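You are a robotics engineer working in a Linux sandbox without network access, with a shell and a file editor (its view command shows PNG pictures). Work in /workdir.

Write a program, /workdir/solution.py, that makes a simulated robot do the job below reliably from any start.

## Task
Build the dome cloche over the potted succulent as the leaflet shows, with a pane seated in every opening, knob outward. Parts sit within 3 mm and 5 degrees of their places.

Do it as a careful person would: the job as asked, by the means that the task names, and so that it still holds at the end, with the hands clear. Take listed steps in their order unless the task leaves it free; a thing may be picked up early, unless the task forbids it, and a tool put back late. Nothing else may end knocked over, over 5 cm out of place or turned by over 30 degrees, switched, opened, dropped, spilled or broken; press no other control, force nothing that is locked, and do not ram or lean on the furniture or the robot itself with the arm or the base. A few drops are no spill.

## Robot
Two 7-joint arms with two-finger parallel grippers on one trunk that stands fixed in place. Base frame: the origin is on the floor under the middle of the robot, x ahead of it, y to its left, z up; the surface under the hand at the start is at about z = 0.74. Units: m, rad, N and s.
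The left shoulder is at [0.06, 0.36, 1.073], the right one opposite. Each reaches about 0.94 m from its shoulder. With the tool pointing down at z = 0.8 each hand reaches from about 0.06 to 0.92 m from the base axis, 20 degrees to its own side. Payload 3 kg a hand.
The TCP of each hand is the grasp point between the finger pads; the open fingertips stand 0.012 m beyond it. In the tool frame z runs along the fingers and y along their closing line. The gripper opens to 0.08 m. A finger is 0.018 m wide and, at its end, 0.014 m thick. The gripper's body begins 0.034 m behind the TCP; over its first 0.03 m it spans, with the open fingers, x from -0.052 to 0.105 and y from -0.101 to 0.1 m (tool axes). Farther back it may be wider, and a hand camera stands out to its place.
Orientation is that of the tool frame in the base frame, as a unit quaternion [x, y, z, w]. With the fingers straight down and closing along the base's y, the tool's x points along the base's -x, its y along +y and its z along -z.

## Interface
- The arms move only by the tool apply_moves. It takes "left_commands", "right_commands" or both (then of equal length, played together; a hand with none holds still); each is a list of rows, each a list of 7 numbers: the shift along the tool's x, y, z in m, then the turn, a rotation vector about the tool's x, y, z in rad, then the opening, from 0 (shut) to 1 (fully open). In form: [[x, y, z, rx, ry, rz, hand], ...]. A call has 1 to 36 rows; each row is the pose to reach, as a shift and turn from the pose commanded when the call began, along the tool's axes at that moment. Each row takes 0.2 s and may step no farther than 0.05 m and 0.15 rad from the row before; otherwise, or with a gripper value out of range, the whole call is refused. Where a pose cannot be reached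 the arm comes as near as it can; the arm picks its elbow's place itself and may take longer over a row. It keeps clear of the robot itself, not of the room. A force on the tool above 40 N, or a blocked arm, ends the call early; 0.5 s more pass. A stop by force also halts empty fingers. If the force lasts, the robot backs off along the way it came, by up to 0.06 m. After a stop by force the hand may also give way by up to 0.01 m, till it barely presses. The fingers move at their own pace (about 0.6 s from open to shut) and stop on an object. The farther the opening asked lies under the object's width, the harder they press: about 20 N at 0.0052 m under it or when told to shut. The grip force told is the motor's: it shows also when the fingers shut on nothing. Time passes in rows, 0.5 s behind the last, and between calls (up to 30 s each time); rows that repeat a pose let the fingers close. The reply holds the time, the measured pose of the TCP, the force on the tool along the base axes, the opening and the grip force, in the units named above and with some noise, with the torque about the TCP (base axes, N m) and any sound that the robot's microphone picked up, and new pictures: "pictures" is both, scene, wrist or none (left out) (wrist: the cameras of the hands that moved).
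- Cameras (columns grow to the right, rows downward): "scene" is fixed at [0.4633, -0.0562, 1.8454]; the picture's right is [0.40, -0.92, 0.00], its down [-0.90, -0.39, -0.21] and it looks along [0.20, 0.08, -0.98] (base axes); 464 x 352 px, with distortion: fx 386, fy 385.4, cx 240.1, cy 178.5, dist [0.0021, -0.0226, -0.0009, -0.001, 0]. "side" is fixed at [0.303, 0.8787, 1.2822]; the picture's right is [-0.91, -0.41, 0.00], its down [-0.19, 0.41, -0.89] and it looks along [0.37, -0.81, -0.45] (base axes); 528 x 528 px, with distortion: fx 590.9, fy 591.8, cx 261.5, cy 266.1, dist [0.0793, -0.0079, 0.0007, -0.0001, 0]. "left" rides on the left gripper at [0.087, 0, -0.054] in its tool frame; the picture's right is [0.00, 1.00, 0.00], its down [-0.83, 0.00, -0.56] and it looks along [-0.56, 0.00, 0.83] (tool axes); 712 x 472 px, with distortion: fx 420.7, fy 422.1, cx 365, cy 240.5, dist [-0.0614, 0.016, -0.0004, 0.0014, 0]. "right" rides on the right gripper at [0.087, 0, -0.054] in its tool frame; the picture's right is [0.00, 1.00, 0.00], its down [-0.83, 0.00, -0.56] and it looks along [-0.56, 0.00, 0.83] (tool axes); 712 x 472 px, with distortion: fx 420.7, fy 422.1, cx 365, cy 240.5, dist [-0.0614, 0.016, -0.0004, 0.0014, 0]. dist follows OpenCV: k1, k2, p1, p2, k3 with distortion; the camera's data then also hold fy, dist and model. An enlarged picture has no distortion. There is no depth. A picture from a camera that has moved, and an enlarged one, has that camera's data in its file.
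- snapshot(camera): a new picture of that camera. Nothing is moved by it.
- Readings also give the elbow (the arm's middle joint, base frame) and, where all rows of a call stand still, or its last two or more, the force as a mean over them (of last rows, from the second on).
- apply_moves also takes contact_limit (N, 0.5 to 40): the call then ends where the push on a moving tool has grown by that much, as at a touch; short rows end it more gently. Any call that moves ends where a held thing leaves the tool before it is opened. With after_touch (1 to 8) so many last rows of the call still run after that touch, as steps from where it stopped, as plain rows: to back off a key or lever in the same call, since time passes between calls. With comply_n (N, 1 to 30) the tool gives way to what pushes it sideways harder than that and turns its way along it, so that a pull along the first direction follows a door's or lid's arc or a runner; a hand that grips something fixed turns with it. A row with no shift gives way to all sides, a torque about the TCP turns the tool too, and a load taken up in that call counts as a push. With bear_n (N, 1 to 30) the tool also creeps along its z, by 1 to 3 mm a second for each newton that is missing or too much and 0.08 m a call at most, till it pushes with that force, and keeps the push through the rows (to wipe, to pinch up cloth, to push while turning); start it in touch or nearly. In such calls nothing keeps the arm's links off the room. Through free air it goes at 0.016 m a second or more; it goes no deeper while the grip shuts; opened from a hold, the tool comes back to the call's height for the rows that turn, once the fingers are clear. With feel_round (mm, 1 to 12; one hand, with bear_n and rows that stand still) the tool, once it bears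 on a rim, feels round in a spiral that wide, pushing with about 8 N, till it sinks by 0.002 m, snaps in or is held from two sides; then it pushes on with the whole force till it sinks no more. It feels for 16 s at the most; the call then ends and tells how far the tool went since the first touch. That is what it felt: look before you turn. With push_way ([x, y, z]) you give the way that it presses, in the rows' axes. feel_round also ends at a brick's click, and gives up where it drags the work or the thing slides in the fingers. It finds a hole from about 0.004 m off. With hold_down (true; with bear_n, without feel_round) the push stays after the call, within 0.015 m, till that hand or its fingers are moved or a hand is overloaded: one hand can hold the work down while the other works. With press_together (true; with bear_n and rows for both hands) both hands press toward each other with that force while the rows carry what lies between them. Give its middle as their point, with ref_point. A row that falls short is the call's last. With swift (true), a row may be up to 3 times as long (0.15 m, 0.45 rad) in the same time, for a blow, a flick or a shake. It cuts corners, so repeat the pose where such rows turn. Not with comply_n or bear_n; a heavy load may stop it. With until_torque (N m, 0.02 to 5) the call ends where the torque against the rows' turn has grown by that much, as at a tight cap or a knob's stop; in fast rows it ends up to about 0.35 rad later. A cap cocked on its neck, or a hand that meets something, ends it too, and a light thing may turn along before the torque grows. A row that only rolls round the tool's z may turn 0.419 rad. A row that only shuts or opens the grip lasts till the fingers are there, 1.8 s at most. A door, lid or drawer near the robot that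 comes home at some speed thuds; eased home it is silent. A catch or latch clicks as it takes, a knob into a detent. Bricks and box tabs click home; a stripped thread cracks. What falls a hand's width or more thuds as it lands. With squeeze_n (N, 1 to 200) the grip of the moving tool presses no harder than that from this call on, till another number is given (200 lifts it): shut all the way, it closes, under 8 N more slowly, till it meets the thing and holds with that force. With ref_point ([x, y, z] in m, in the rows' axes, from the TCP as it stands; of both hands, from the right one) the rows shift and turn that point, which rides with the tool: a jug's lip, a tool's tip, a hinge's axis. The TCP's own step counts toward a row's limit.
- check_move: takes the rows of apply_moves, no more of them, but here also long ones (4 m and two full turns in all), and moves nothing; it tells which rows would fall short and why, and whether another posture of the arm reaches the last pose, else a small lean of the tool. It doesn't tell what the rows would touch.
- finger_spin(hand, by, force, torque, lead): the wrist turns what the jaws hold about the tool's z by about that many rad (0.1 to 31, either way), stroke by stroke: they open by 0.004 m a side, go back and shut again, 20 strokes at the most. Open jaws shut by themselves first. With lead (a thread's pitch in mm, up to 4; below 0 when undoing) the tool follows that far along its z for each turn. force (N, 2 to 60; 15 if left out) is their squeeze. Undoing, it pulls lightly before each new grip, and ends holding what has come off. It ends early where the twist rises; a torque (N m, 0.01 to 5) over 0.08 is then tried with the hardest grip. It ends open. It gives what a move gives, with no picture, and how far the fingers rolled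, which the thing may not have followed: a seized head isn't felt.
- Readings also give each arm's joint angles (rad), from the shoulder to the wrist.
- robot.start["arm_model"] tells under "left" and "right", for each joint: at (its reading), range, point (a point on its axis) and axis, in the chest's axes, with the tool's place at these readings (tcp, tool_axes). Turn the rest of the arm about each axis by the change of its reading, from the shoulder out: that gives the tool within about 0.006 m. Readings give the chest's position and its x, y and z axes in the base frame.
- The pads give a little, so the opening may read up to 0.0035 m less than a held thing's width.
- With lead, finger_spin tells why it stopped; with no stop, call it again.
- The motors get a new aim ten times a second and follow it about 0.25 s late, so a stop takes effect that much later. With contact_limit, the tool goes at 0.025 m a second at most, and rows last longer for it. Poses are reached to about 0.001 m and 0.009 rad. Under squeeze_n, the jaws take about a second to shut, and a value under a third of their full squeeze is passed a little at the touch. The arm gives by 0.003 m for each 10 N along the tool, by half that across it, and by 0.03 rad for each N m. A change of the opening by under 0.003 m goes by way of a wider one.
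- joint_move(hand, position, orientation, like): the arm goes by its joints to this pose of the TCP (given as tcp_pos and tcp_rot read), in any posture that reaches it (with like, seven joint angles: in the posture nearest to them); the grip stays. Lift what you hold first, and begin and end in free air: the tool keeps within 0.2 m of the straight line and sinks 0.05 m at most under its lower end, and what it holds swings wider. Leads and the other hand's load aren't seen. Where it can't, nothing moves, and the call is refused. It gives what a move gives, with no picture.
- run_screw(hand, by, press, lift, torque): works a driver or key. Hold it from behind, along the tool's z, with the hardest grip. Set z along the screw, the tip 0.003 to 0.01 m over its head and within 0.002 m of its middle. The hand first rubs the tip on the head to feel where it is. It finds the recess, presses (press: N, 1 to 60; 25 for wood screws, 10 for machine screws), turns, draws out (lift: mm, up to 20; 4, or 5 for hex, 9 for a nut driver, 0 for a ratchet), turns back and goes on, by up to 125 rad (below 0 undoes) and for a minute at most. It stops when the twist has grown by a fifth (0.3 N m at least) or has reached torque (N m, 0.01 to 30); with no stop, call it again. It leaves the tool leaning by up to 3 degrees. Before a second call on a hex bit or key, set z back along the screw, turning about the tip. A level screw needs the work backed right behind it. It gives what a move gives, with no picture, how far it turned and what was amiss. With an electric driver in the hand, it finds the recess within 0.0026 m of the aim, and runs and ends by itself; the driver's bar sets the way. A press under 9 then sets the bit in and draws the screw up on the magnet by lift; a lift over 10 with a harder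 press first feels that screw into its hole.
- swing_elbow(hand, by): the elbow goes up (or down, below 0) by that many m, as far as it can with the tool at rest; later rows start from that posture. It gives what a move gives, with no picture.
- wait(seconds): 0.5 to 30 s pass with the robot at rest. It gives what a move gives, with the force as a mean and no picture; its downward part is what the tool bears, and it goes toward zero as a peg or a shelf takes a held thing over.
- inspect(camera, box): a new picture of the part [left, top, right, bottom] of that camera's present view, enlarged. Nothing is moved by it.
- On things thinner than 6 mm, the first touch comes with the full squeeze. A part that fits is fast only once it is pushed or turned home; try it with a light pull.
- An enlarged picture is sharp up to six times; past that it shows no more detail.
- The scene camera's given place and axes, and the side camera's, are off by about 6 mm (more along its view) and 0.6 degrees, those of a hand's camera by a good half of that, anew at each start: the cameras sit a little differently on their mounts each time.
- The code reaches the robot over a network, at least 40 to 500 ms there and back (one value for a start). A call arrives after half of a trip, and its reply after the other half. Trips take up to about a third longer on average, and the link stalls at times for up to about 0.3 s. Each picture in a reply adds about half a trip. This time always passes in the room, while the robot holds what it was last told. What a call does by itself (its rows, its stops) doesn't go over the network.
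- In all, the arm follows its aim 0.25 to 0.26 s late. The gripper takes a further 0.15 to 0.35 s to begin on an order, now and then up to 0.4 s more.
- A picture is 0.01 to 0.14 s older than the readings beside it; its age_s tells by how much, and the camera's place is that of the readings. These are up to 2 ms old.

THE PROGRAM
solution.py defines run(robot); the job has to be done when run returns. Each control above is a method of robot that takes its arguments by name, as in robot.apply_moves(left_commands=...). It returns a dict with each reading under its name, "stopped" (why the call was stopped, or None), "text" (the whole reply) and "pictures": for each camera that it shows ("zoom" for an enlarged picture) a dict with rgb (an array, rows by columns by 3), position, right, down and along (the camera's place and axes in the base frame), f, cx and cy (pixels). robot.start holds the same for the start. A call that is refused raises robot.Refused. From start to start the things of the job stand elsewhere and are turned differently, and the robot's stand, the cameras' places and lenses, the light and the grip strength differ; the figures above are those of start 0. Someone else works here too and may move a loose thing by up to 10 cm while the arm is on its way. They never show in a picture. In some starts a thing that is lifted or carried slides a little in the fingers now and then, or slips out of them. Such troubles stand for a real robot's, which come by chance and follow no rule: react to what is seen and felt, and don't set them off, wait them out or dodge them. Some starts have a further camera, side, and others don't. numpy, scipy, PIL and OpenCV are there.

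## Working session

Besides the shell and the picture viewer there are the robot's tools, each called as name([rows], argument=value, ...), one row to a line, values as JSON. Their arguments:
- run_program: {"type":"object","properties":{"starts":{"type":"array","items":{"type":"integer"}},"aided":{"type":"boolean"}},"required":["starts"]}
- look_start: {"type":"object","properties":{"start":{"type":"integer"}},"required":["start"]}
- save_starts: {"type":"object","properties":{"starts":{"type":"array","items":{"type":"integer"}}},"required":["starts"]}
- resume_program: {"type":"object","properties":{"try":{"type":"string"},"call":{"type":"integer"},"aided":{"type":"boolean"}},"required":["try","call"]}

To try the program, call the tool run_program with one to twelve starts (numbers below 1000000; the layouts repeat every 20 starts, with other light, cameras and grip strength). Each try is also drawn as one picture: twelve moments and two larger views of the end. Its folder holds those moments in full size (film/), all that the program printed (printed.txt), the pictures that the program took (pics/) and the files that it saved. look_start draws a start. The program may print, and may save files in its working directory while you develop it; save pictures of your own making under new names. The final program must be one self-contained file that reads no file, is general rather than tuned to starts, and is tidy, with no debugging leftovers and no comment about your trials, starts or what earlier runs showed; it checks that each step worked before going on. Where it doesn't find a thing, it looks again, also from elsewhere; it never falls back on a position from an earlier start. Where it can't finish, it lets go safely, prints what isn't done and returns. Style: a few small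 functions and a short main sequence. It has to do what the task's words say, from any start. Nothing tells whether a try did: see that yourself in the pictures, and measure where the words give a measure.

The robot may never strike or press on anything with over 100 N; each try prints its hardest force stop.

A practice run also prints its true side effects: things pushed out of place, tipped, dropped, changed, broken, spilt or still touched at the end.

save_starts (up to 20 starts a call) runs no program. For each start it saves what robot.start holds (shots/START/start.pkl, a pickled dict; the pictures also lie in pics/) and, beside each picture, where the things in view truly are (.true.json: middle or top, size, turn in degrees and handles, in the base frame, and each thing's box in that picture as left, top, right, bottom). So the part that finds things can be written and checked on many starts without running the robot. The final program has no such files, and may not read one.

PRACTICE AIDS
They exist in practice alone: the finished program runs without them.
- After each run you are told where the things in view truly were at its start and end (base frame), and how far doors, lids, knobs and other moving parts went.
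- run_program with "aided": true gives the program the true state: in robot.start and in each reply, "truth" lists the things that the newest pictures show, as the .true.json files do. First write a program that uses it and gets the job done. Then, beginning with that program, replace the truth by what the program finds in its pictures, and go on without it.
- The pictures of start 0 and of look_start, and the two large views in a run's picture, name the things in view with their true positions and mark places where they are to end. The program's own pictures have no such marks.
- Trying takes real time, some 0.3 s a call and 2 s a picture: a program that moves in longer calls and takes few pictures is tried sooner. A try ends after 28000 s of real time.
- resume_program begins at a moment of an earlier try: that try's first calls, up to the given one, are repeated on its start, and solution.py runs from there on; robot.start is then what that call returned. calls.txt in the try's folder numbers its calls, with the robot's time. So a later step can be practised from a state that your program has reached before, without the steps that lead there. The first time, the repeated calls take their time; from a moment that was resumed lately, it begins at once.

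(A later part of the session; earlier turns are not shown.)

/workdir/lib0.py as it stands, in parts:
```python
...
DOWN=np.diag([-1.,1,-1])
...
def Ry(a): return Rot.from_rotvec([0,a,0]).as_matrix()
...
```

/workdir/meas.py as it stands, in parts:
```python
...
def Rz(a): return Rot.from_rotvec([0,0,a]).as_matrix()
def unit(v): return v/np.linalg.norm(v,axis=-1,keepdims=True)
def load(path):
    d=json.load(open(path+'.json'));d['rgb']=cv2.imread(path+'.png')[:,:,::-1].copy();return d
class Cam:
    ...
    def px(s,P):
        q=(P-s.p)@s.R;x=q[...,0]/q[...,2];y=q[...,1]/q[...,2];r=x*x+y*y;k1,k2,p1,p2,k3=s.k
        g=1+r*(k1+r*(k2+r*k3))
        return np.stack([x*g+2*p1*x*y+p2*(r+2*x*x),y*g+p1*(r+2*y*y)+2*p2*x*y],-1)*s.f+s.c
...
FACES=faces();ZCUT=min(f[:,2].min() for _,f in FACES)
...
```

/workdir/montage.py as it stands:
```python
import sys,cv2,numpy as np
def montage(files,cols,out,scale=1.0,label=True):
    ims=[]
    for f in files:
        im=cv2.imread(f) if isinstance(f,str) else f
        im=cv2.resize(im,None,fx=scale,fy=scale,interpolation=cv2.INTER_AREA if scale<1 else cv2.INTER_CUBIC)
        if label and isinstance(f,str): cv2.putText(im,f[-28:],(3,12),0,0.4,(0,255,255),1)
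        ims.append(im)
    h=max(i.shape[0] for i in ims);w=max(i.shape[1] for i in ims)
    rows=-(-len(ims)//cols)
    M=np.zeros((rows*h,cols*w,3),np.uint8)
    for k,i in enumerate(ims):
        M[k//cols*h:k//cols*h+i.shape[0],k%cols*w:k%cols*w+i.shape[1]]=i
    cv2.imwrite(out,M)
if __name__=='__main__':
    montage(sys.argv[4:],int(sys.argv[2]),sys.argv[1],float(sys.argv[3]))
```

```bash
cd /workdir
python3 montage.py v/a.png 5 0.55 $(for i in $(seq 0 19); do echo shots/$i/pics/000_right.png; done);python3 montage.py v/b.png 5 0.55 $(for i in $(seq 0 19); do echo shots/$i/pics/000_left.png; done)
```

```text
(no output)
```

View /workdir/v/a.png

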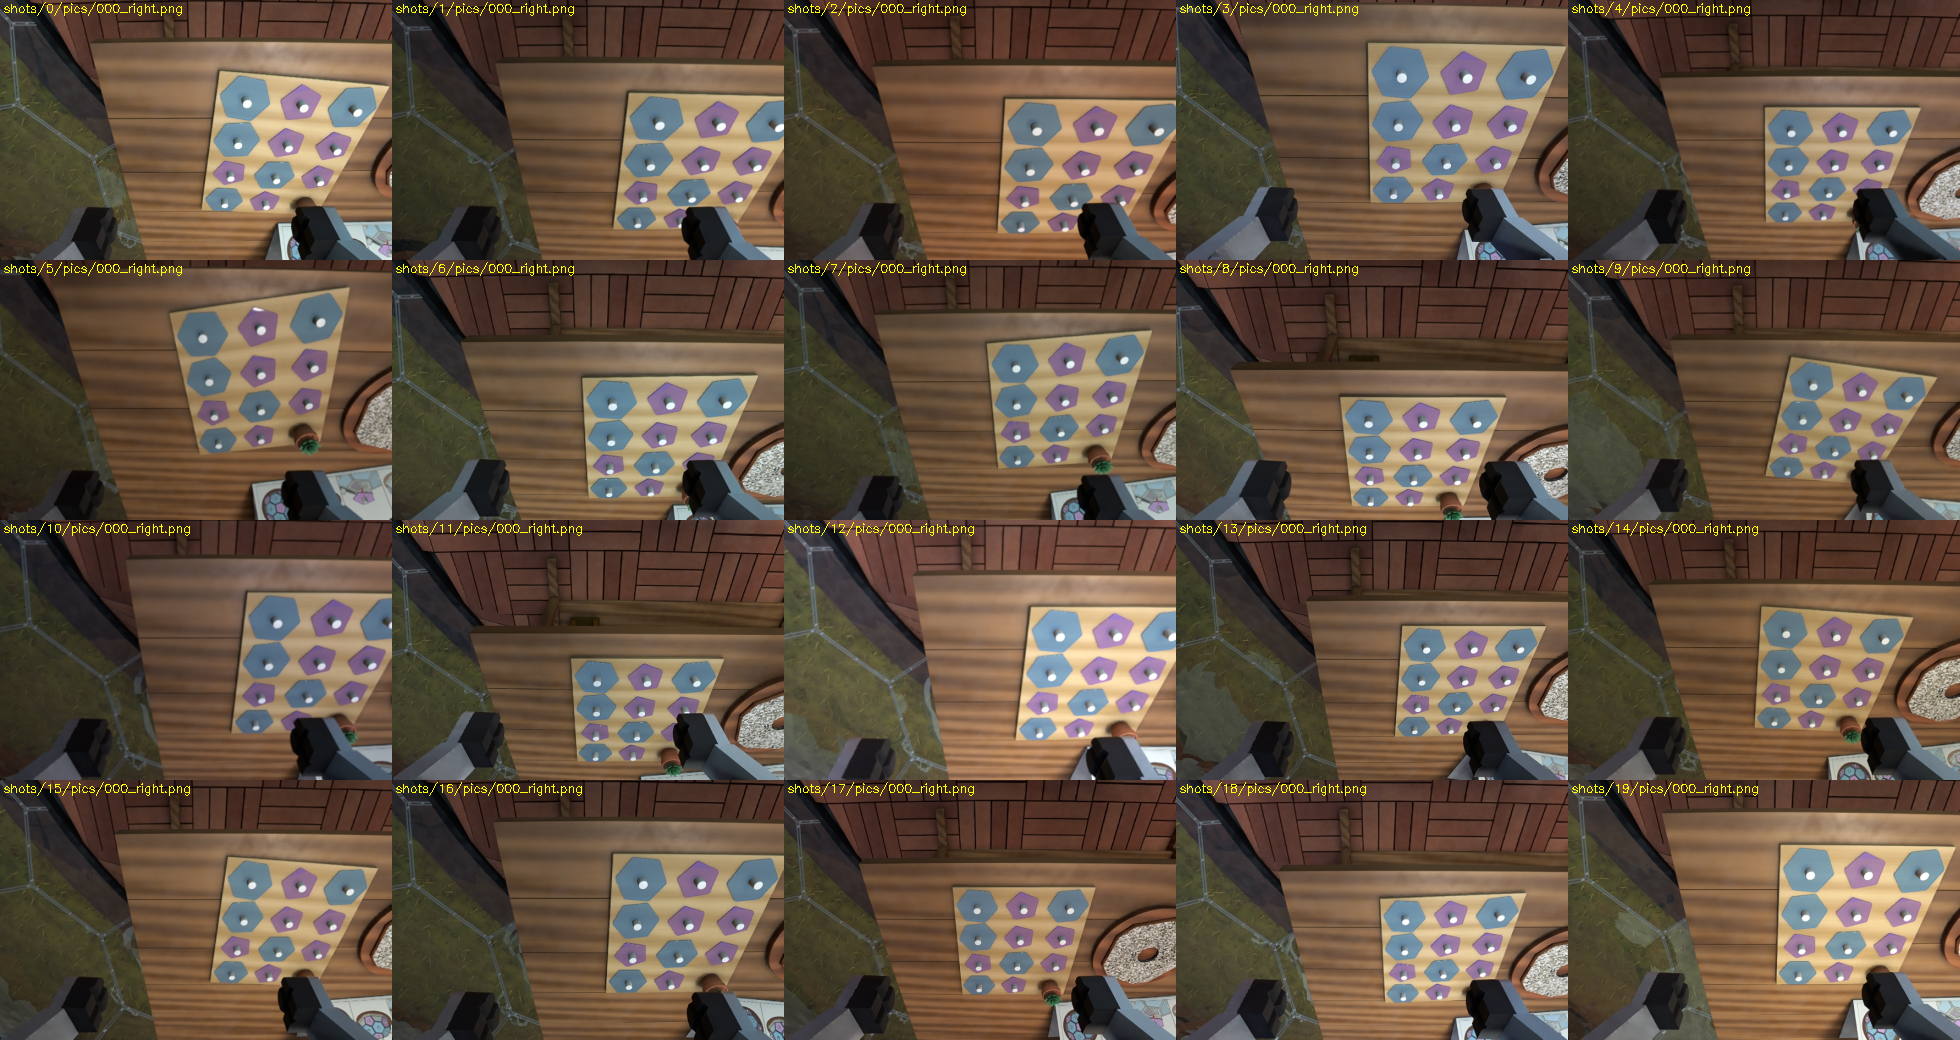

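View /workdir/v/b.png

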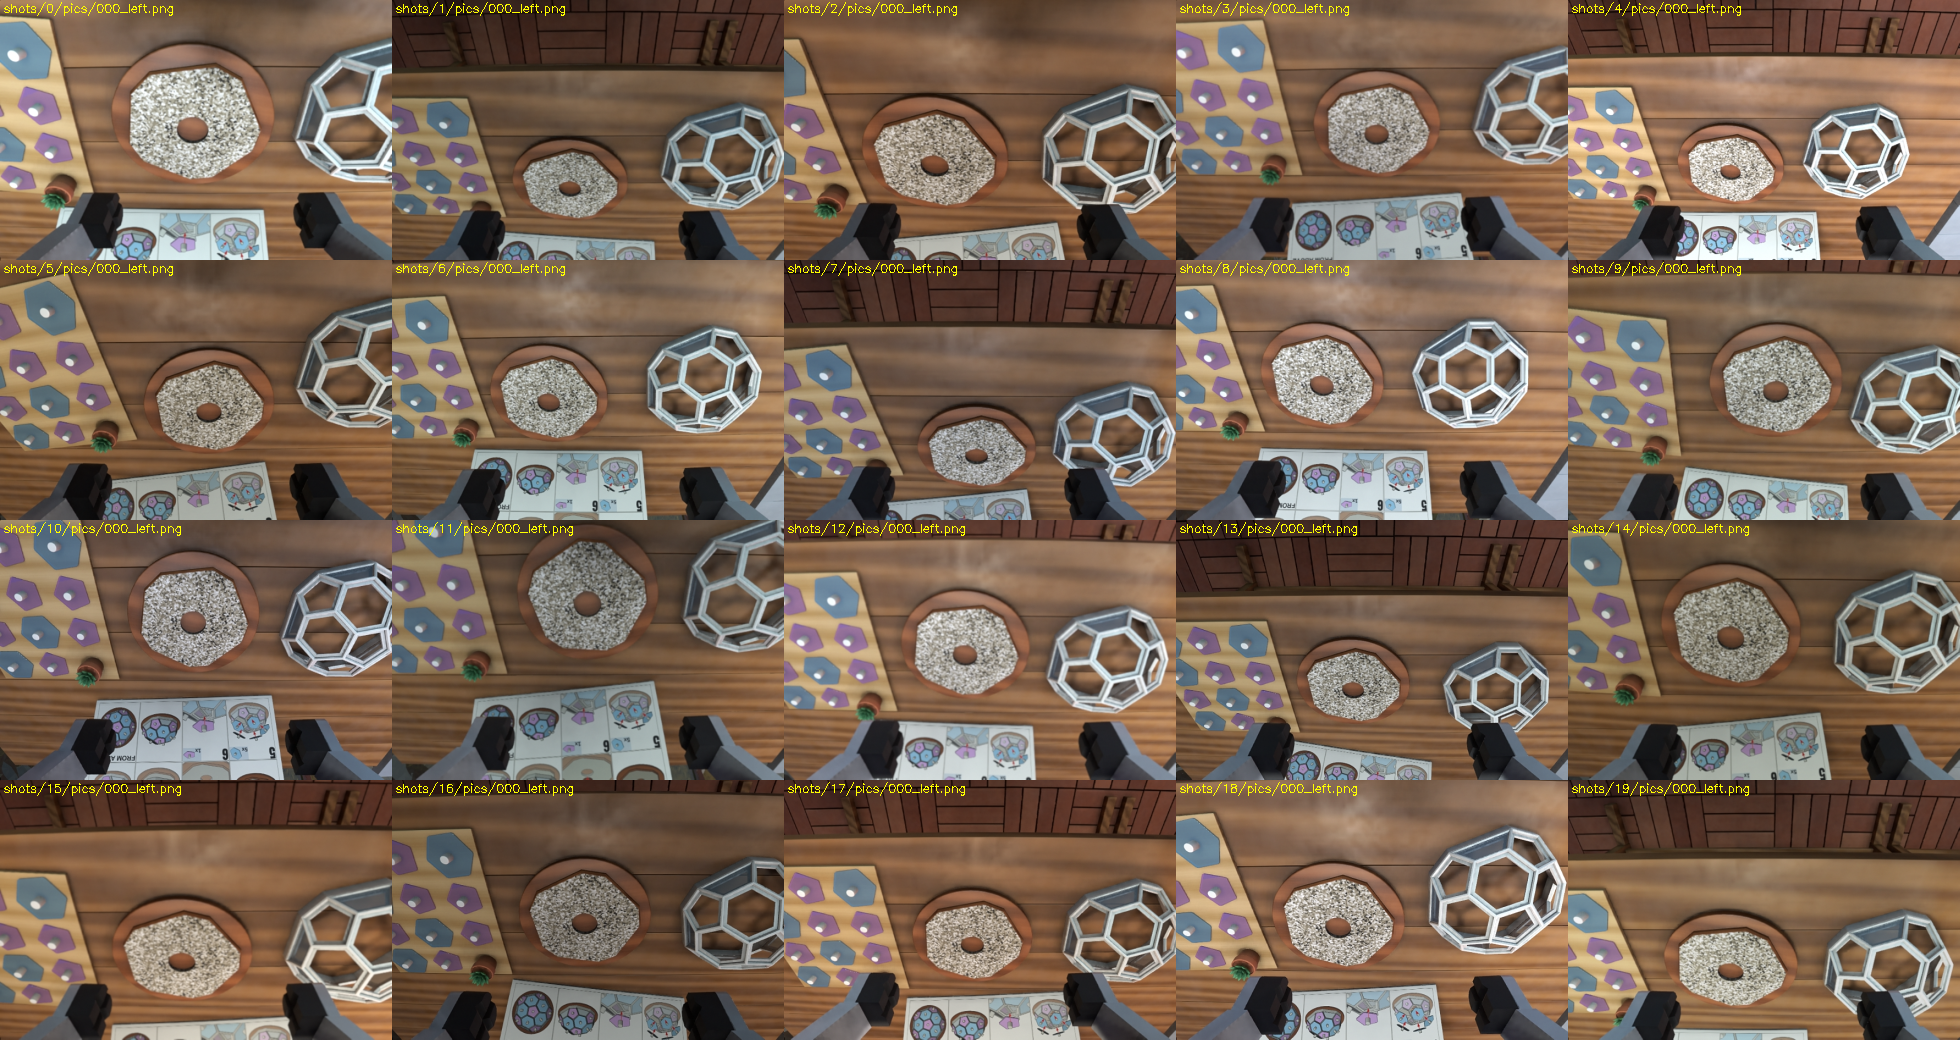

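```bash
cd /workdir; cat > fitrest.py <<'E'
from meas import *
import pickle,sys
P='runs/003_start0/pics/'
def ring(n,ap,z,ph=0): a=ph+np.arange(n)*2*np.pi/n;r=ap/np.cos(np.pi/n);return np.c_[r*np.cos(a),r*np.sin(a),np.full(n,z)]
def probe(cam,A,B,feat,rng,n=14,lo=.12):
    t=np.linspace(lo,1-lo,n)[:,None];X=A+t*(B-A);s=unit(np.cross(B-A,A-cam.p));o=np.linspace(-rng-1e-3,rng+1e-3,81)
    U=cam.px(X[:,None]+o[:,None]*s);h,w=feat.shape
    if U.min()<2 or U[...,0].max()>w-3 or U[...,1].max()>h-3:return
    pr=map_coordinates(feat,[U[...,1],U[...,0]],order=1).mean(0);g=-gaussian_filter1d(pr,.00015/(o[1]-o[0]),order=1);k=3+np.argmax(g[3:-3])
    if g[k]/(o[1]-o[0])<12e3:return
    d=o[k]+(o[1]-o[0])*.5*(g[k-1]-g[k+1])/(g[k-1]-2*g[k]+g[k+1]-1e-9);M=(A+B)/2
    return cam.px(M+d*s),unit(cam.px(M+1e-4*s)-cam.px(M)),np.linalg.norm(cam.px(M+1e-3*s)-cam.px(M))
def run(pics,model,x,featf,names,prior):
    for rng in(6e-3,4e-3,2e-3,1e-3,1e-3,.7e-3):
        obs=[];V=model(x)
        for d in pics:
            cam=Cam(d,np.r_[x[:6],-.5,-.5,0,-.5,-.5]);f=featf(d['rgb'].astype(float))
            for j,(v,sg) in enumerate(V):
                u=cam.px(v)
                if ((v-cam.p)@cam.R[:,2]).min()<.03 or np.abs(u).max()>1500:continue
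                H=cv2.convexHull(u.astype(np.float32),returnPoints=False)[::sg,0]
                for a,b in zip(H,np.roll(H,-1)):
                    if np.linalg.norm(v[a]-v[b])<.005:continue
                    for t0,t1 in(((0,.55),(.45,1)) if np.linalg.norm(v[a]-v[b])>.03 else((0,1),)):
                        r=probe(cam,v[a]+t0*(v[b]-v[a]),v[a]+t1*(v[b]-v[a]),f,rng)
                        if r:obs.append((d,j,a,b,(t0+t1)/2,*r))
        def res(x):
            V=model(x);C={id(d):Cam(d,np.r_[x[:6],-.5,-.5,0,-.5,-.5]) for d in pics}
            return np.r_[[(C[id(d)].px(V[j][0][a]*(1-t)+V[j][0][b]*t)-u)@n/s for d,j,a,b,t,u,n,s in obs],prior(x)]
        o=least_squares(res,x,loss='cauchy',f_scale=max(.1,rng*100),x_scale='jac',max_nfev=10);x=o.x
        print(len(obs),'%.3f'%np.median(abs(o.fun)),x[:6],dict(zip(names,np.round(x[6:6+len(names)]*1000,2).tolist())))
    return x
if __name__=='__main__':
    th=[t for t in json.load(open('shots/0/pics/000_scene.true.json'))['things'] if 'sided' in t['name']]
    x=np.r_[np.zeros(6),.0273,.0355,.003,.748,np.concatenate([[*t['centre'][:2],np.radians(t['yaw'])] for t in th])]
    for ph5,ph6 in((0,np.pi/6),):
        def model(x):
            V=[]
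            for k,t in enumerate(th):
                n=5 if 'five' in t['name'] else 6;q=x[10+3*k:13+3*k];ph=q[2]+(np.pi if n==5 else ph6)
                V.append((np.r_[ring(n,x[1+n],x[9],ph),ring(n,x[1+n],x[9]+x[8],ph)]+[q[0],q[1],0],1))
            return V
        pics=[load(P+n) for n in '042_right 043_zoom 044_right 046_zoom 047_right 048_zoom 050_right 052_zoom 054_zoom'.split()]+[load('runs/002_start0/pics/011_right')]
        x0=x.copy();x=run(pics,model,x,lambda I:I[...,2]-I[...,0],['ap5','ap6','t','z'],lambda x:np.r_[x[:6]/.05,(x[10:]-x0[10:])/.1])
        print((x[10:]-x0[10:]).reshape(-1,3))
    pickle.dump(x,open('panefit.pkl','wb'))
    B=np.concatenate([F[F[:,2]<ZCUT+1e-6] for k,F in FACES if k=='p'])*.046;B=B[np.argsort(np.arctan2(B[:,1],B[:,0]))];B[:,2]=0
    he=np.array([-0.0035,0.0029,0.,-0.0026,-0.0001,-0.0015])
    def model(x):
        n=unit(np.cross([0,0,1],np.roll(B,-1,0)-B));ins=np.where(np.linalg.norm(np.roll(B,-1,0)-B,axis=1)>.06,x[6],x[7])
        v=np.array([np.r_[np.linalg.solve([n[i-1,:2],n[i,:2]],[n[i-1]@B[i]+ins[i-1],n[i]@B[i]+ins[i]]),x[8]] for i in range(10)])
        return [(v@Rz(x[12]).T+[x[10],x[11],0],1),(ring(16,x[9],x[8])+[x[10],x[11],0],-1)]
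    x=np.r_[he,.012,.012,.762,.022,.763,.124,np.radians(79)]
    pics=[load(P+n) for n in '018_left 019_zoom 020_left 022_zoom 000_left'.split()][:4]+[load('runs/002_start0/pics/008_left')]
    x=run(pics,model,x,lambda I:I[...,1]*1.5-I[...,0],['long','short','z','hole','x','y','yaw'],lambda x:(x[:6]-he)/3e-5)
E
python3 fitrest.py
```

```text
482 0.330 [-0.0009 -0.0013  0.0002  0.0027 -0.0013  0.0037] {'ap5': 26.97, 'ap6': 35.25, 't': 3.46, 'z': 749.65}
438 0.277 [-0.0009 -0.0013  0.0002  0.0027 -0.0013  0.0037] {'ap5': 26.97, 'ap6': 35.25, 't': 3.46, 'z': 749.65}
435 0.271 [-0.0009 -0.0013  0.0002  0.0027 -0.0013  0.0037] {'ap5': 26.97, 'ap6': 35.25, 't': 3.46, 'z': 749.65}
430 0.268 [-0.0009 -0.0013  0.0002  0.0027 -0.0013  0.0037] {'ap5': 26.97, 'ap6': 35.25, 't': 3.46, 'z': 749.65}
430 0.268 [-0.0009 -0.0013  0.0002  0.0027 -0.0013  0.0037] {'ap5': 26.97, 'ap6': 35.25, 't': 3.46, 'z': 749.65}
430 0.264 [-0.0009 -0.0013  0.0002  0.0027 -0.0013  0.0037] {'ap5': 26.97, 'ap6': 35.25, 't': 3.46, 'z': 749.65}
[[ 0.0001  0.0019  0.0061]
 [-0.     -0.0008  0.0006]
 [-0.      0.      0.0024]
 [-0.006   0.0001 -0.0065]
 [ 2.2191 -0.9371 -0.0001]
 [-0.0001 -0.0007  0.0016]
 [ 0.0007  0.0029  0.0014]
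 [-0.0004  0.0022  0.0111]
 [ 0.0002  0.0013  0.0135]
 [ 2.1738  1.6998 -0.0003]
 [ 1.7542  0.4232 -0.0009]]
164 0.152 [-0.0035  0.0029 -0.     -0.0026 -0.0001 -0.0015] {'long': 12.11, 'short': 12.15, 'z': 762.26, 'hole': 23.11, 'x': 763.52, 'y': 124.19, 'yaw': 1383.02}
164 0.144 [-0.0035  0.0029 -0.     -0.0026 -0.0001 -0.0015] {'long': 12.16, 'short': 12.2, 'z': 762.32, 'hole': 23.08, 'x': 763.5, 'y': 124.2, 'yaw': 1382.77}
165 0.135 [-0.0035  0.0029 -0.     -0.0026 -0.0001 -0.0015] {'long': 12.2, 'short': 12.23, 'z': 762.38, 'hole': 23.06, 'x': 763.48, 'y': 124.21, 'yaw': 1382.43}
165 0.136 [-0.0035  0.0029 -0.     -0.0026 -0.0001 -0.0015] {'long': 12.22, 'short': 12.25, 'z': 762.4, 'hole': 23.04, 'x': 763.47, 'y': 124.2, 'yaw': 1381.52}
165 0.130 [-0.0035  0.0029 -0.     -0.0026 -0.0001 -0.0015] {'long': 12.23, 'short': 12.24, 'z': 762.4, 'hole': 23.04, 'x': 763.47, 'y': 124.2, 'yaw': 1381.89}
165 0.130 [-0.0035  0.0029 -0.     -0.0026 -0.0001 -0.0015] {'long': 12.22, 'short': 12.25, 'z': 762.4, 'hole': 23.04, 'x': 763.47, 'y': 124.2, 'yaw': 1381.72}
```

```bash
cd /workdir; sed -i "s/x_scale='jac',max_nfev=10/x_scale=1e-3,max_nfev=25/; s/(x\[10:\]-x0\[10:\])\/.1\]/(x[10:]-x0[10:])\/.03]/" fitrest.py; python3 fitrest.py | head -17
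python3 - <<'E'
from meas import *
from montage import montage
import pickle
x=pickle.load(open('panefit.pkl','rb'))
ims=[]
for f,he in(('runs/003_start0/pics/054_zoom',x[:6]),('runs/002_start0/pics/015_zoom',np.zeros(6))):
    d=load(f);cam=Cam(d,np.r_[he,-.5,-.5,0,-.5,-.5])
    c=np.array([.886,-.114,.748]);v=c-cam.p;s=unit(np.cross(v,[0,0,1]))
    a,b=np.meshgrid(np.arange(-40,40,.1),np.arange(80,-25,-.1))
    U=cam.px(c+a[...,None]/1000*s+b[...,None]/1000*np.array([0,0,1])).astype(np.float32)
    im=cv2.remap(d['rgb'][:,:,::-1].copy(),U[...,0],U[...,1],cv2.INTER_CUBIC)
    im=(255*(im/255)**.7).astype(np.uint8)
    for k in range(0,1050,100):cv2.line(im,(0,k),(800,k),(255,255,255),1);cv2.putText(im,str(80-k//10),(0,k-2),0,.5,(0,255,255))
    for k in range(0,800,100):cv2.line(im,(k,0),(k,1050),(255,255,255),1)
    ims.append(im);print(unit(v))
montage(ims,2,'v/a.png',.8)
E
```

```text
482 0.121 [-0.0021 -0.0031  0.0013 -0.0021  0.0032  0.0035] {'ap5': 27.29, 'ap6': 35.45, 't': 2.59, 'z': 748.97}
481 0.108 [-0.0022 -0.003   0.0014 -0.0018  0.0033  0.0028] {'ap5': 27.3, 'ap6': 35.46, 't': 2.51, 'z': 748.99}
486 0.107 [-0.0022 -0.003   0.0015 -0.0017  0.0035  0.0028] {'ap5': 27.31, 'ap6': 35.48, 't': 2.41, 'z': 749.06}
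490 0.081 [-0.0022 -0.0029  0.0014 -0.0017  0.0036  0.003 ] {'ap5': 27.36, 'ap6': 35.52, 't': 2.08, 'z': 749.32}
491 0.079 [-0.0022 -0.0029  0.0015 -0.0017  0.0036  0.0029] {'ap5': 27.36, 'ap6': 35.52, 't': 2.08, 'z': 749.32}
491 0.078 [-0.0022 -0.0029  0.0015 -0.0017  0.0036  0.0029] {'ap5': 27.36, 'ap6': 35.52, 't': 2.07, 'z': 749.32}
[[ 0.0001  0.002   0.0006]
 [-0.0002 -0.0006  0.0013]
 [-0.0001 -0.      0.0021]
 [-0.0002 -0.0006  0.0038]
 [ 0.0001 -0.0001  0.0003]
 [-0.0003 -0.0007  0.0039]
 [ 0.0004  0.0027  0.0017]
 [-0.0004  0.0026  0.0023]
 [ 0.0003  0.002   0.0037]
 [-0.0006  0.0026  0.0007]
 [ 0.0008  0.0028  0.0017]]
[ 0.7464  0.2382 -0.6214]
[ 0.4594 -0.7822 -0.4209]
```

View /workdir/v/a.png

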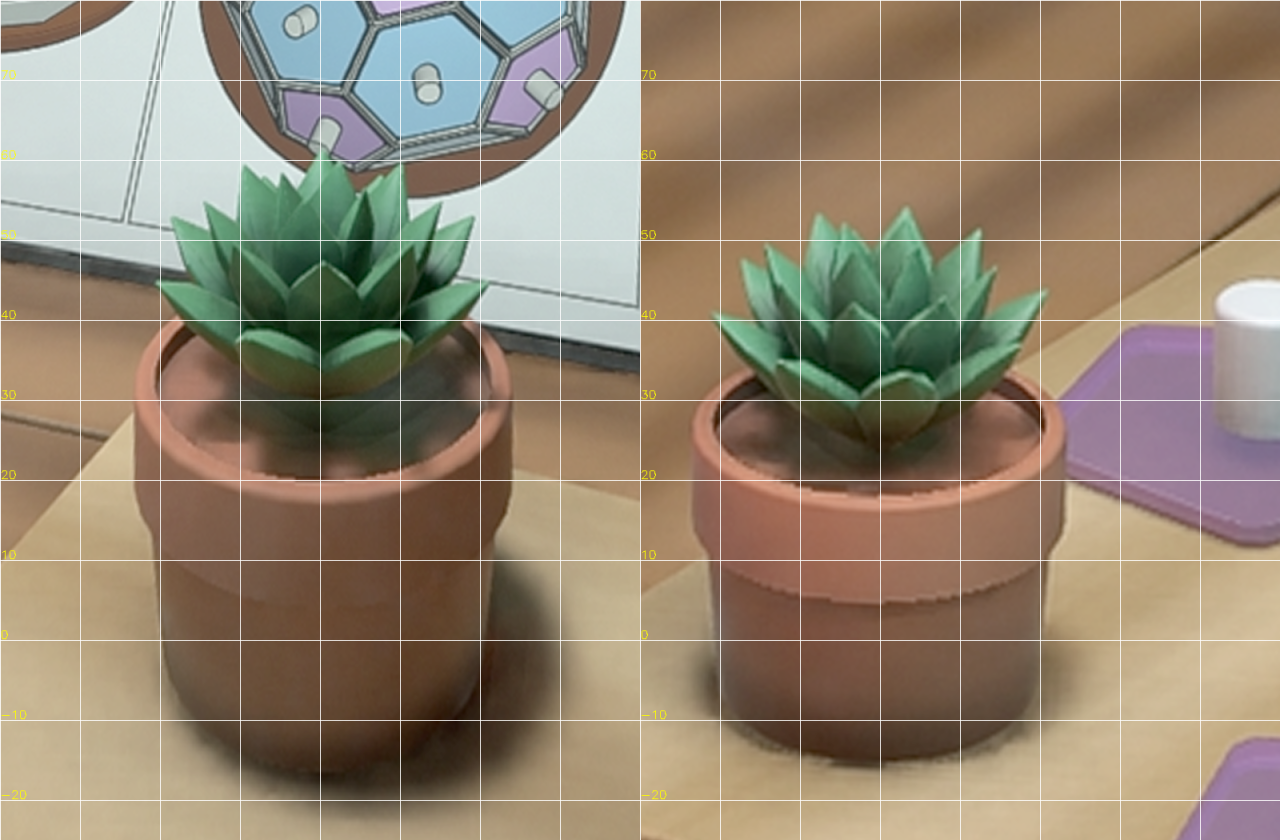

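```bash
cd /workdir
cat > kin.py <<'E'
import numpy as np,pickle
from scipy.spatial.transform import Rotation as Rot
from lib0 import Rz,Ry,Rx,DOWN
np.set_printoptions(precision=2,suppress=True,linewidth=200)
st=pickle.load(open('shots/0/start.pkl','rb'))
def rv(w):return cv2.Rodrigues(np.asarray(w,float))[0]
import cv2
class K:
    def __init__(s,side):
        m=st['arm_model'][side];s.at=np.array(m['at']);s.rng=np.array(m['range']);s.pt=np.array(m['point'])+st['chest position'];s.ax=np.array(m['axis']);s.tcp=np.array(m['tcp'])+st['chest position'];s.R=np.array(m['tool_axes']).T
    def fk(s,q):
        R=np.eye(3);t=np.zeros(3);P=[];A=[]
        for p,a,d in zip(s.pt,s.ax,q-s.at):
            P.append(R@p+t);A.append(R@a);R=R@rv(a*d);t=P[-1]-R@p
        return R@s.tcp+t,R@s.R,np.array(P),np.array(A)
    def ik(s,p,R,q,m=.12):
        q=np.array(q,float);lo,hi=s.rng[:,0]+m,s.rng[:,1]-m;lo[3]=.62
        for i in range(80):
            pp,RR,P,A=s.fk(q);e=np.r_[p-pp,.3*cv2.Rodrigues(R@RR.T)[0].ravel()]
            if np.linalg.norm(e)<1e-4:return q
            J=np.r_[np.cross(A,pp-P).T,.3*A.T]
            for _ in range(2):
                dq=J.T@np.linalg.solve(J@J.T+1e-4*np.eye(6),e);J[:,((q<=lo)&(dq<0))|((q>=hi)&(dq>0))]=0
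            q=np.clip(q+dq*min(1,.3/abs(dq).max()),lo,hi)
if __name__=='__main__':
  k=K('right');rng=np.random.default_rng(0)
  for deck in((.70,.10),(.76,.12),(.81,.14)):
    for tilt,rad in((63.4,.116),(48,.116),(37.4,.113)):
      for az in(150,165,180,195,210,225,240,255):
        pol=np.radians(63.4 if rad==.116 else 37.4);n=Rz(np.radians(az))@Ry(pol)@[0,0,1]
        p=np.r_[deck,.7504]+rad*n;R=Rz(np.radians(az))@Ry(np.radians(tilt))@DOWN
        sol=[]
        for i in range(30):
            q=k.ik(p,R,[0,.5,0,1.5,0,0,0]+rng.normal(size=7)*[.6,.3,.6,.3,1.6,.6,1.5]-[0,0,0,0,0,0,1])
            if q is not None:
                P=k.fk(q)[2];sol.append((np.min(np.minimum(q-k.rng[:,0],k.rng[:,1]-q)),P[3,2],P[4,2],q))
        sol=[s for s in sol if s[1]>1.0]
        if not sol:print(deck,tilt,az,'none');continue
        b=max(sol,key=lambda s:min(s[0],.5)+s[1]);print(deck,tilt,az,len(sol),'marg %.2f elbow %.2f wrist %.2f'%b[:3],b[3])
E
python3 kin.py
```

```text
(0.7, 0.1) 63.4 150 15 marg 0.65 elbow 1.15 wrist 0.94 [ 0.97  1.08 -0.03  1.25 -1.26  1.18 -0.89]
(0.7, 0.1) 63.4 165 19 marg 0.82 elbow 1.20 wrist 0.95 [ 0.78  0.91  0.15  1.58 -1.67  1.04 -0.76]
(0.7, 0.1) 63.4 180 28 marg 0.90 elbow 1.24 wrist 0.96 [ 0.81  0.79  0.01  1.77 -1.96  0.79 -0.6 ]
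(0.7, 0.1) 63.4 195 5 marg 0.48 elbow 1.23 wrist 0.97 [ 1.19  0.83 -0.5   1.8  -2.38  0.44 -0.1 ]
(0.7, 0.1) 63.4 210 none
(0.7, 0.1) 63.4 225 none
(0.7, 0.1) 63.4 240 22 marg 0.57 elbow 1.25 wrist 0.97 [0.47 0.74 0.03 1.84 2.29 0.66 0.44]
(0.7, 0.1) 63.4 255 11 marg 0.90 elbow 1.23 wrist 0.96 [0.21 0.83 0.23 1.73 1.76 0.7  0.61]
(0.7, 0.1) 48 150 16 marg 0.72 elbow 1.17 wrist 0.98 [ 0.83  1.01  0.1   1.3  -1.13  1.05 -1.02]
(0.7, 0.1) 48 165 14 marg 0.87 elbow 1.22 wrist 0.98 [ 0.78  0.86  0.08  1.59 -1.37  0.79 -0.98]
(0.7, 0.1) 48 180 19 marg 0.96 elbow 1.24 wrist 0.98 [ 0.72  0.77  0.04  1.74 -1.67  0.55 -0.91]
(0.7, 0.1) 48 195 29 marg 0.76 elbow 1.25 wrist 0.99 [ 0.54  0.74  0.14  1.79 -2.1   0.4  -0.82]
(0.7, 0.1) 48 210 14 marg 0.43 elbow 1.21 wrist 0.96 [-0.14  0.96  0.78  1.84 -2.44  0.47 -1.21]
(0.7, 0.1) 48 225 15 marg 0.46 elbow 1.19 wrist 0.96 [ 1.45  1.03 -0.89  1.87  2.4   0.61  1.28]
(0.7, 0.1) 48 240 30 marg 0.88 elbow 1.25 wrist 0.99 [0.43 0.75 0.17 1.76 1.94 0.3  0.75]
(0.7, 0.1) 48 255 13 marg 0.94 elbow 1.24 wrist 0.98 [ 0.51  0.79 -0.05  1.72  1.59  0.61  0.94]
(0.7, 0.1) 37.4 150 20 marg 0.80 elbow 1.20 wrist 1.02 [ 0.87  0.92 -0.08  1.33 -0.77  0.89 -1.29]
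(0.7, 0.1) 37.4 165 22 marg 0.92 elbow 1.23 wrist 1.02 [ 0.74  0.81  0.02  1.55 -1.02  0.67 -1.34]
(0.7, 0.1) 37.4 180 12 marg 0.98 elbow 1.25 wrist 1.01 [ 0.7   0.75 -0.02  1.68 -1.16  0.42 -1.44]
(0.7, 0.1) 37.4 195 23 marg 0.72 elbow 1.25 wrist 1.00 [ 0.71  0.73 -0.14  1.75 -1.21  0.15 -1.6 ]
(0.7, 0.1) 37.4 210 23 marg 0.50 elbow 1.25 wrist 0.99 [ 0.62  0.75 -0.13  1.77 -1.18 -0.07 -1.9 ]
(0.7, 0.1) 37.4 225 28 marg 0.53 elbow 1.23 wrist 0.96 [ 0.18  0.81  0.32  1.77 -1.17 -0.04 -2.41]
(0.7, 0.1) 37.4 240 23 marg 0.55 elbow 1.25 wrist 1.01 [0.6  0.73 0.03 1.73 1.27 0.25 1.53]
(0.7, 0.1) 37.4 255 17 marg 0.67 elbow 1.25 wrist 1.01 [ 0.56  0.76 -0.02  1.66  1.14  0.5   1.4 ]
(0.76, 0.12) 63.4 150 18 marg 0.40 elbow 1.07 wrist 0.93 [ 0.95  1.33 -0.08  0.82 -1.15  1.19 -1.1 ]
(0.76, 0.12) 63.4 165 20 marg 0.68 elbow 1.16 wrist 0.94 [ 0.86  1.05 -0.02  1.31 -1.52  0.92 -0.9 ]
(0.76, 0.12) 63.4 180 13 marg 0.77 elbow 1.19 wrist 0.95 [ 0.5   0.96  0.34  1.55 -2.07  0.88 -0.81]
(0.76, 0.12) 63.4 195 28 marg 0.50 elbow 1.21 wrist 0.96 [ 0.67  0.87  0.01  1.61 -2.37  0.54 -0.51]
(0.76, 0.12) 63.4 210 none
(0.76, 0.12) 63.4 225 13 marg 0.18 elbow 1.22 wrist 0.96 [ 0.78  0.87 -0.23  1.63  2.69  0.52  0.49]
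(0.76, 0.12) 63.4 240 25 marg 0.63 elbow 1.21 wrist 0.96 [ 0.66  0.89 -0.2   1.61  2.23  0.7   0.69]
(0.76, 0.12) 63.4 255 15 marg 0.74 elbow 1.18 wrist 0.95 [0.21 0.99 0.26 1.46 1.58 0.66 0.79]
(0.76, 0.12) 48 150 21 marg 0.49 elbow 1.10 wrist 0.96 [ 0.88  1.24 -0.04  0.89 -0.93  1.06 -1.24]
(0.76, 0.12) 48 165 17 marg 0.69 elbow 1.17 wrist 0.96 [ 1.03  1.04 -0.34  1.34 -0.89  0.61 -1.26]
(0.76, 0.12) 48 180 18 marg 0.82 elbow 1.20 wrist 0.97 [ 0.7   0.91  0.02  1.5  -1.53  0.51 -1.11]
(0.76, 0.12) 48 195 28 marg 0.84 elbow 1.21 wrist 0.97 [ 0.48  0.89  0.17  1.56 -1.94  0.35 -1.05]
(0.76, 0.12) 48 210 23 marg 0.50 elbow 1.20 wrist 0.98 [ 0.38  0.92  0.19  1.47 -2.36  0.12 -0.91]
(0.76, 0.12) 48 225 26 marg 0.64 elbow 1.20 wrist 0.99 [0.54 0.91 0.13 1.46 2.22 0.07 0.73]
(0.76, 0.12) 48 240 29 marg 0.82 elbow 1.21 wrist 0.97 [ 0.76  0.9  -0.28  1.56  1.86  0.5   1.1 ]
(0.76, 0.12) 48 255 11 marg 0.78 elbow 1.19 wrist 0.97 [ 0.52  0.94 -0.09  1.44  1.46  0.65  1.13]
(0.76, 0.12) 37.4 150 16 marg 0.55 elbow 1.12 wrist 1.01 [ 0.85  1.18 -0.13  0.88 -0.62  1.01 -1.49]
(0.76, 0.12) 37.4 165 17 marg 0.74 elbow 1.18 wrist 1.00 [ 0.81  0.99 -0.12  1.25 -0.76  0.68 -1.57]
(0.76, 0.12) 37.4 180 19 marg 0.82 elbow 1.20 wrist 1.00 [ 0.72  0.9  -0.07  1.43 -0.9   0.44 -1.69]
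(0.76, 0.12) 37.4 195 14 marg 0.71 elbow 1.21 wrist 0.98 [ 0.78  0.88 -0.22  1.56 -0.66  0.13 -2.09]
(0.76, 0.12) 37.4 210 12 marg 0.55 elbow 1.21 wrist 0.95 [ 0.67  0.87 -0.09  1.65 -0.15 -0.02 -2.88]
(0.76, 0.12) 37.4 225 17 marg 0.68 elbow 1.19 wrist 0.95 [ 0.11  0.98  0.47  1.56 -0.92  0.11 -2.77]
(0.76, 0.12) 37.4 240 16 marg 0.43 elbow 1.20 wrist 1.00 [ 0.91  0.95 -0.45  1.45  1.41  0.54  1.65]
(0.76, 0.12) 37.4 255 10 marg 0.50 elbow 1.19 wrist 1.00 [ 0.55  0.93 -0.06  1.36  1.    0.59  1.57]
(0.81, 0.14) 63.4 150 none
(0.81, 0.14) 63.4 165 11 marg 0.47 elbow 1.09 wrist 0.93 [ 0.67  1.26  0.28  0.98 -1.69  1.03 -1.09]
(0.81, 0.14) 63.4 180 19 marg 0.65 elbow 1.15 wrist 0.94 [ 0.62  1.07  0.16  1.28 -1.91  0.73 -0.92]
(0.81, 0.14) 63.4 195 27 marg 0.61 elbow 1.17 wrist 0.96 [ 0.66  1.01 -0.03  1.34 -2.25  0.43 -0.64]
(0.81, 0.14) 63.4 210 none
(0.81, 0.14) 63.4 225 15 marg 0.30 elbow 1.17 wrist 0.97 [0.39 1.03 0.24 1.29 2.57 0.27 0.26]
(0.81, 0.14) 63.4 240 8 marg 0.67 elbow 1.16 wrist 0.94 [ 0.71  1.05 -0.31  1.36  2.17  0.69  0.89]
(0.81, 0.14) 63.4 255 11 marg 0.59 elbow 1.13 wrist 0.94 [ 0.45  1.14 -0.08  1.16  1.68  0.82  0.99]
(0.81, 0.14) 48 150 none
(0.81, 0.14) 48 165 17 marg 0.52 elbow 1.11 wrist 0.95 [ 0.81  1.21 -0.07  0.98 -1.03  0.78 -1.38]
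(0.81, 0.14) 48 180 22 marg 0.67 elbow 1.16 wrist 0.96 [ 0.75  1.06 -0.1   1.26 -1.26  0.46 -1.34]
(0.81, 0.14) 48 195 16 marg 0.71 elbow 1.17 wrist 0.96 [ 0.58  1.02  0.    1.32 -1.62  0.24 -1.3 ]
(0.81, 0.14) 48 210 27 marg 0.58 elbow 1.15 wrist 0.96 [ 0.44  1.07  0.06  1.24 -1.9  -0.   -1.32]
(0.81, 0.14) 48 225 29 marg 0.69 elbow 1.16 wrist 0.96 [ 0.66  1.03 -0.03  1.3   1.77  0.12  1.3 ]
(0.81, 0.14) 48 240 18 marg 0.70 elbow 1.16 wrist 0.96 [0.54 1.03 0.   1.31 1.48 0.37 1.31]
(0.81, 0.14) 48 255 8 marg 0.61 elbow 1.14 wrist 0.95 [0.39 1.12 0.08 1.15 1.14 0.61 1.35]
(0.81, 0.14) 37.4 150 none
(0.81, 0.14) 37.4 165 16 marg 0.47 elbow 1.09 wrist 0.99 [ 0.78  1.26 -0.12  0.78 -0.6   0.83 -1.77]
(0.81, 0.14) 37.4 180 20 marg 0.64 elbow 1.15 wrist 0.99 [ 0.73  1.09 -0.11  1.12 -0.66  0.51 -1.92]
(0.81, 0.14) 37.4 195 12 marg 0.70 elbow 1.17 wrist 0.97 [ 0.65  1.03 -0.08  1.27 -0.61  0.28 -2.22]
(0.81, 0.14) 37.4 210 11 marg 0.71 elbow 1.17 wrist 0.95 [ 0.54  1.01  0.04  1.35 -0.35  0.13 -2.78]
(0.81, 0.14) 37.4 225 11 marg 0.59 elbow 1.15 wrist 0.95 [ 0.19  1.11  0.48  1.3  -0.63  0.21 -3.06]
(0.81, 0.14) 37.4 240 14 marg 0.25 elbow 1.14 wrist 0.99 [ 0.88  1.15 -0.56  1.14  1.37  0.66  1.83]
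(0.81, 0.14) 37.4 255 5 marg 0.38 elbow 1.12 wrist 1.00 [ 0.67  1.19 -0.36  0.95  1.15  0.82  1.7 ]
```

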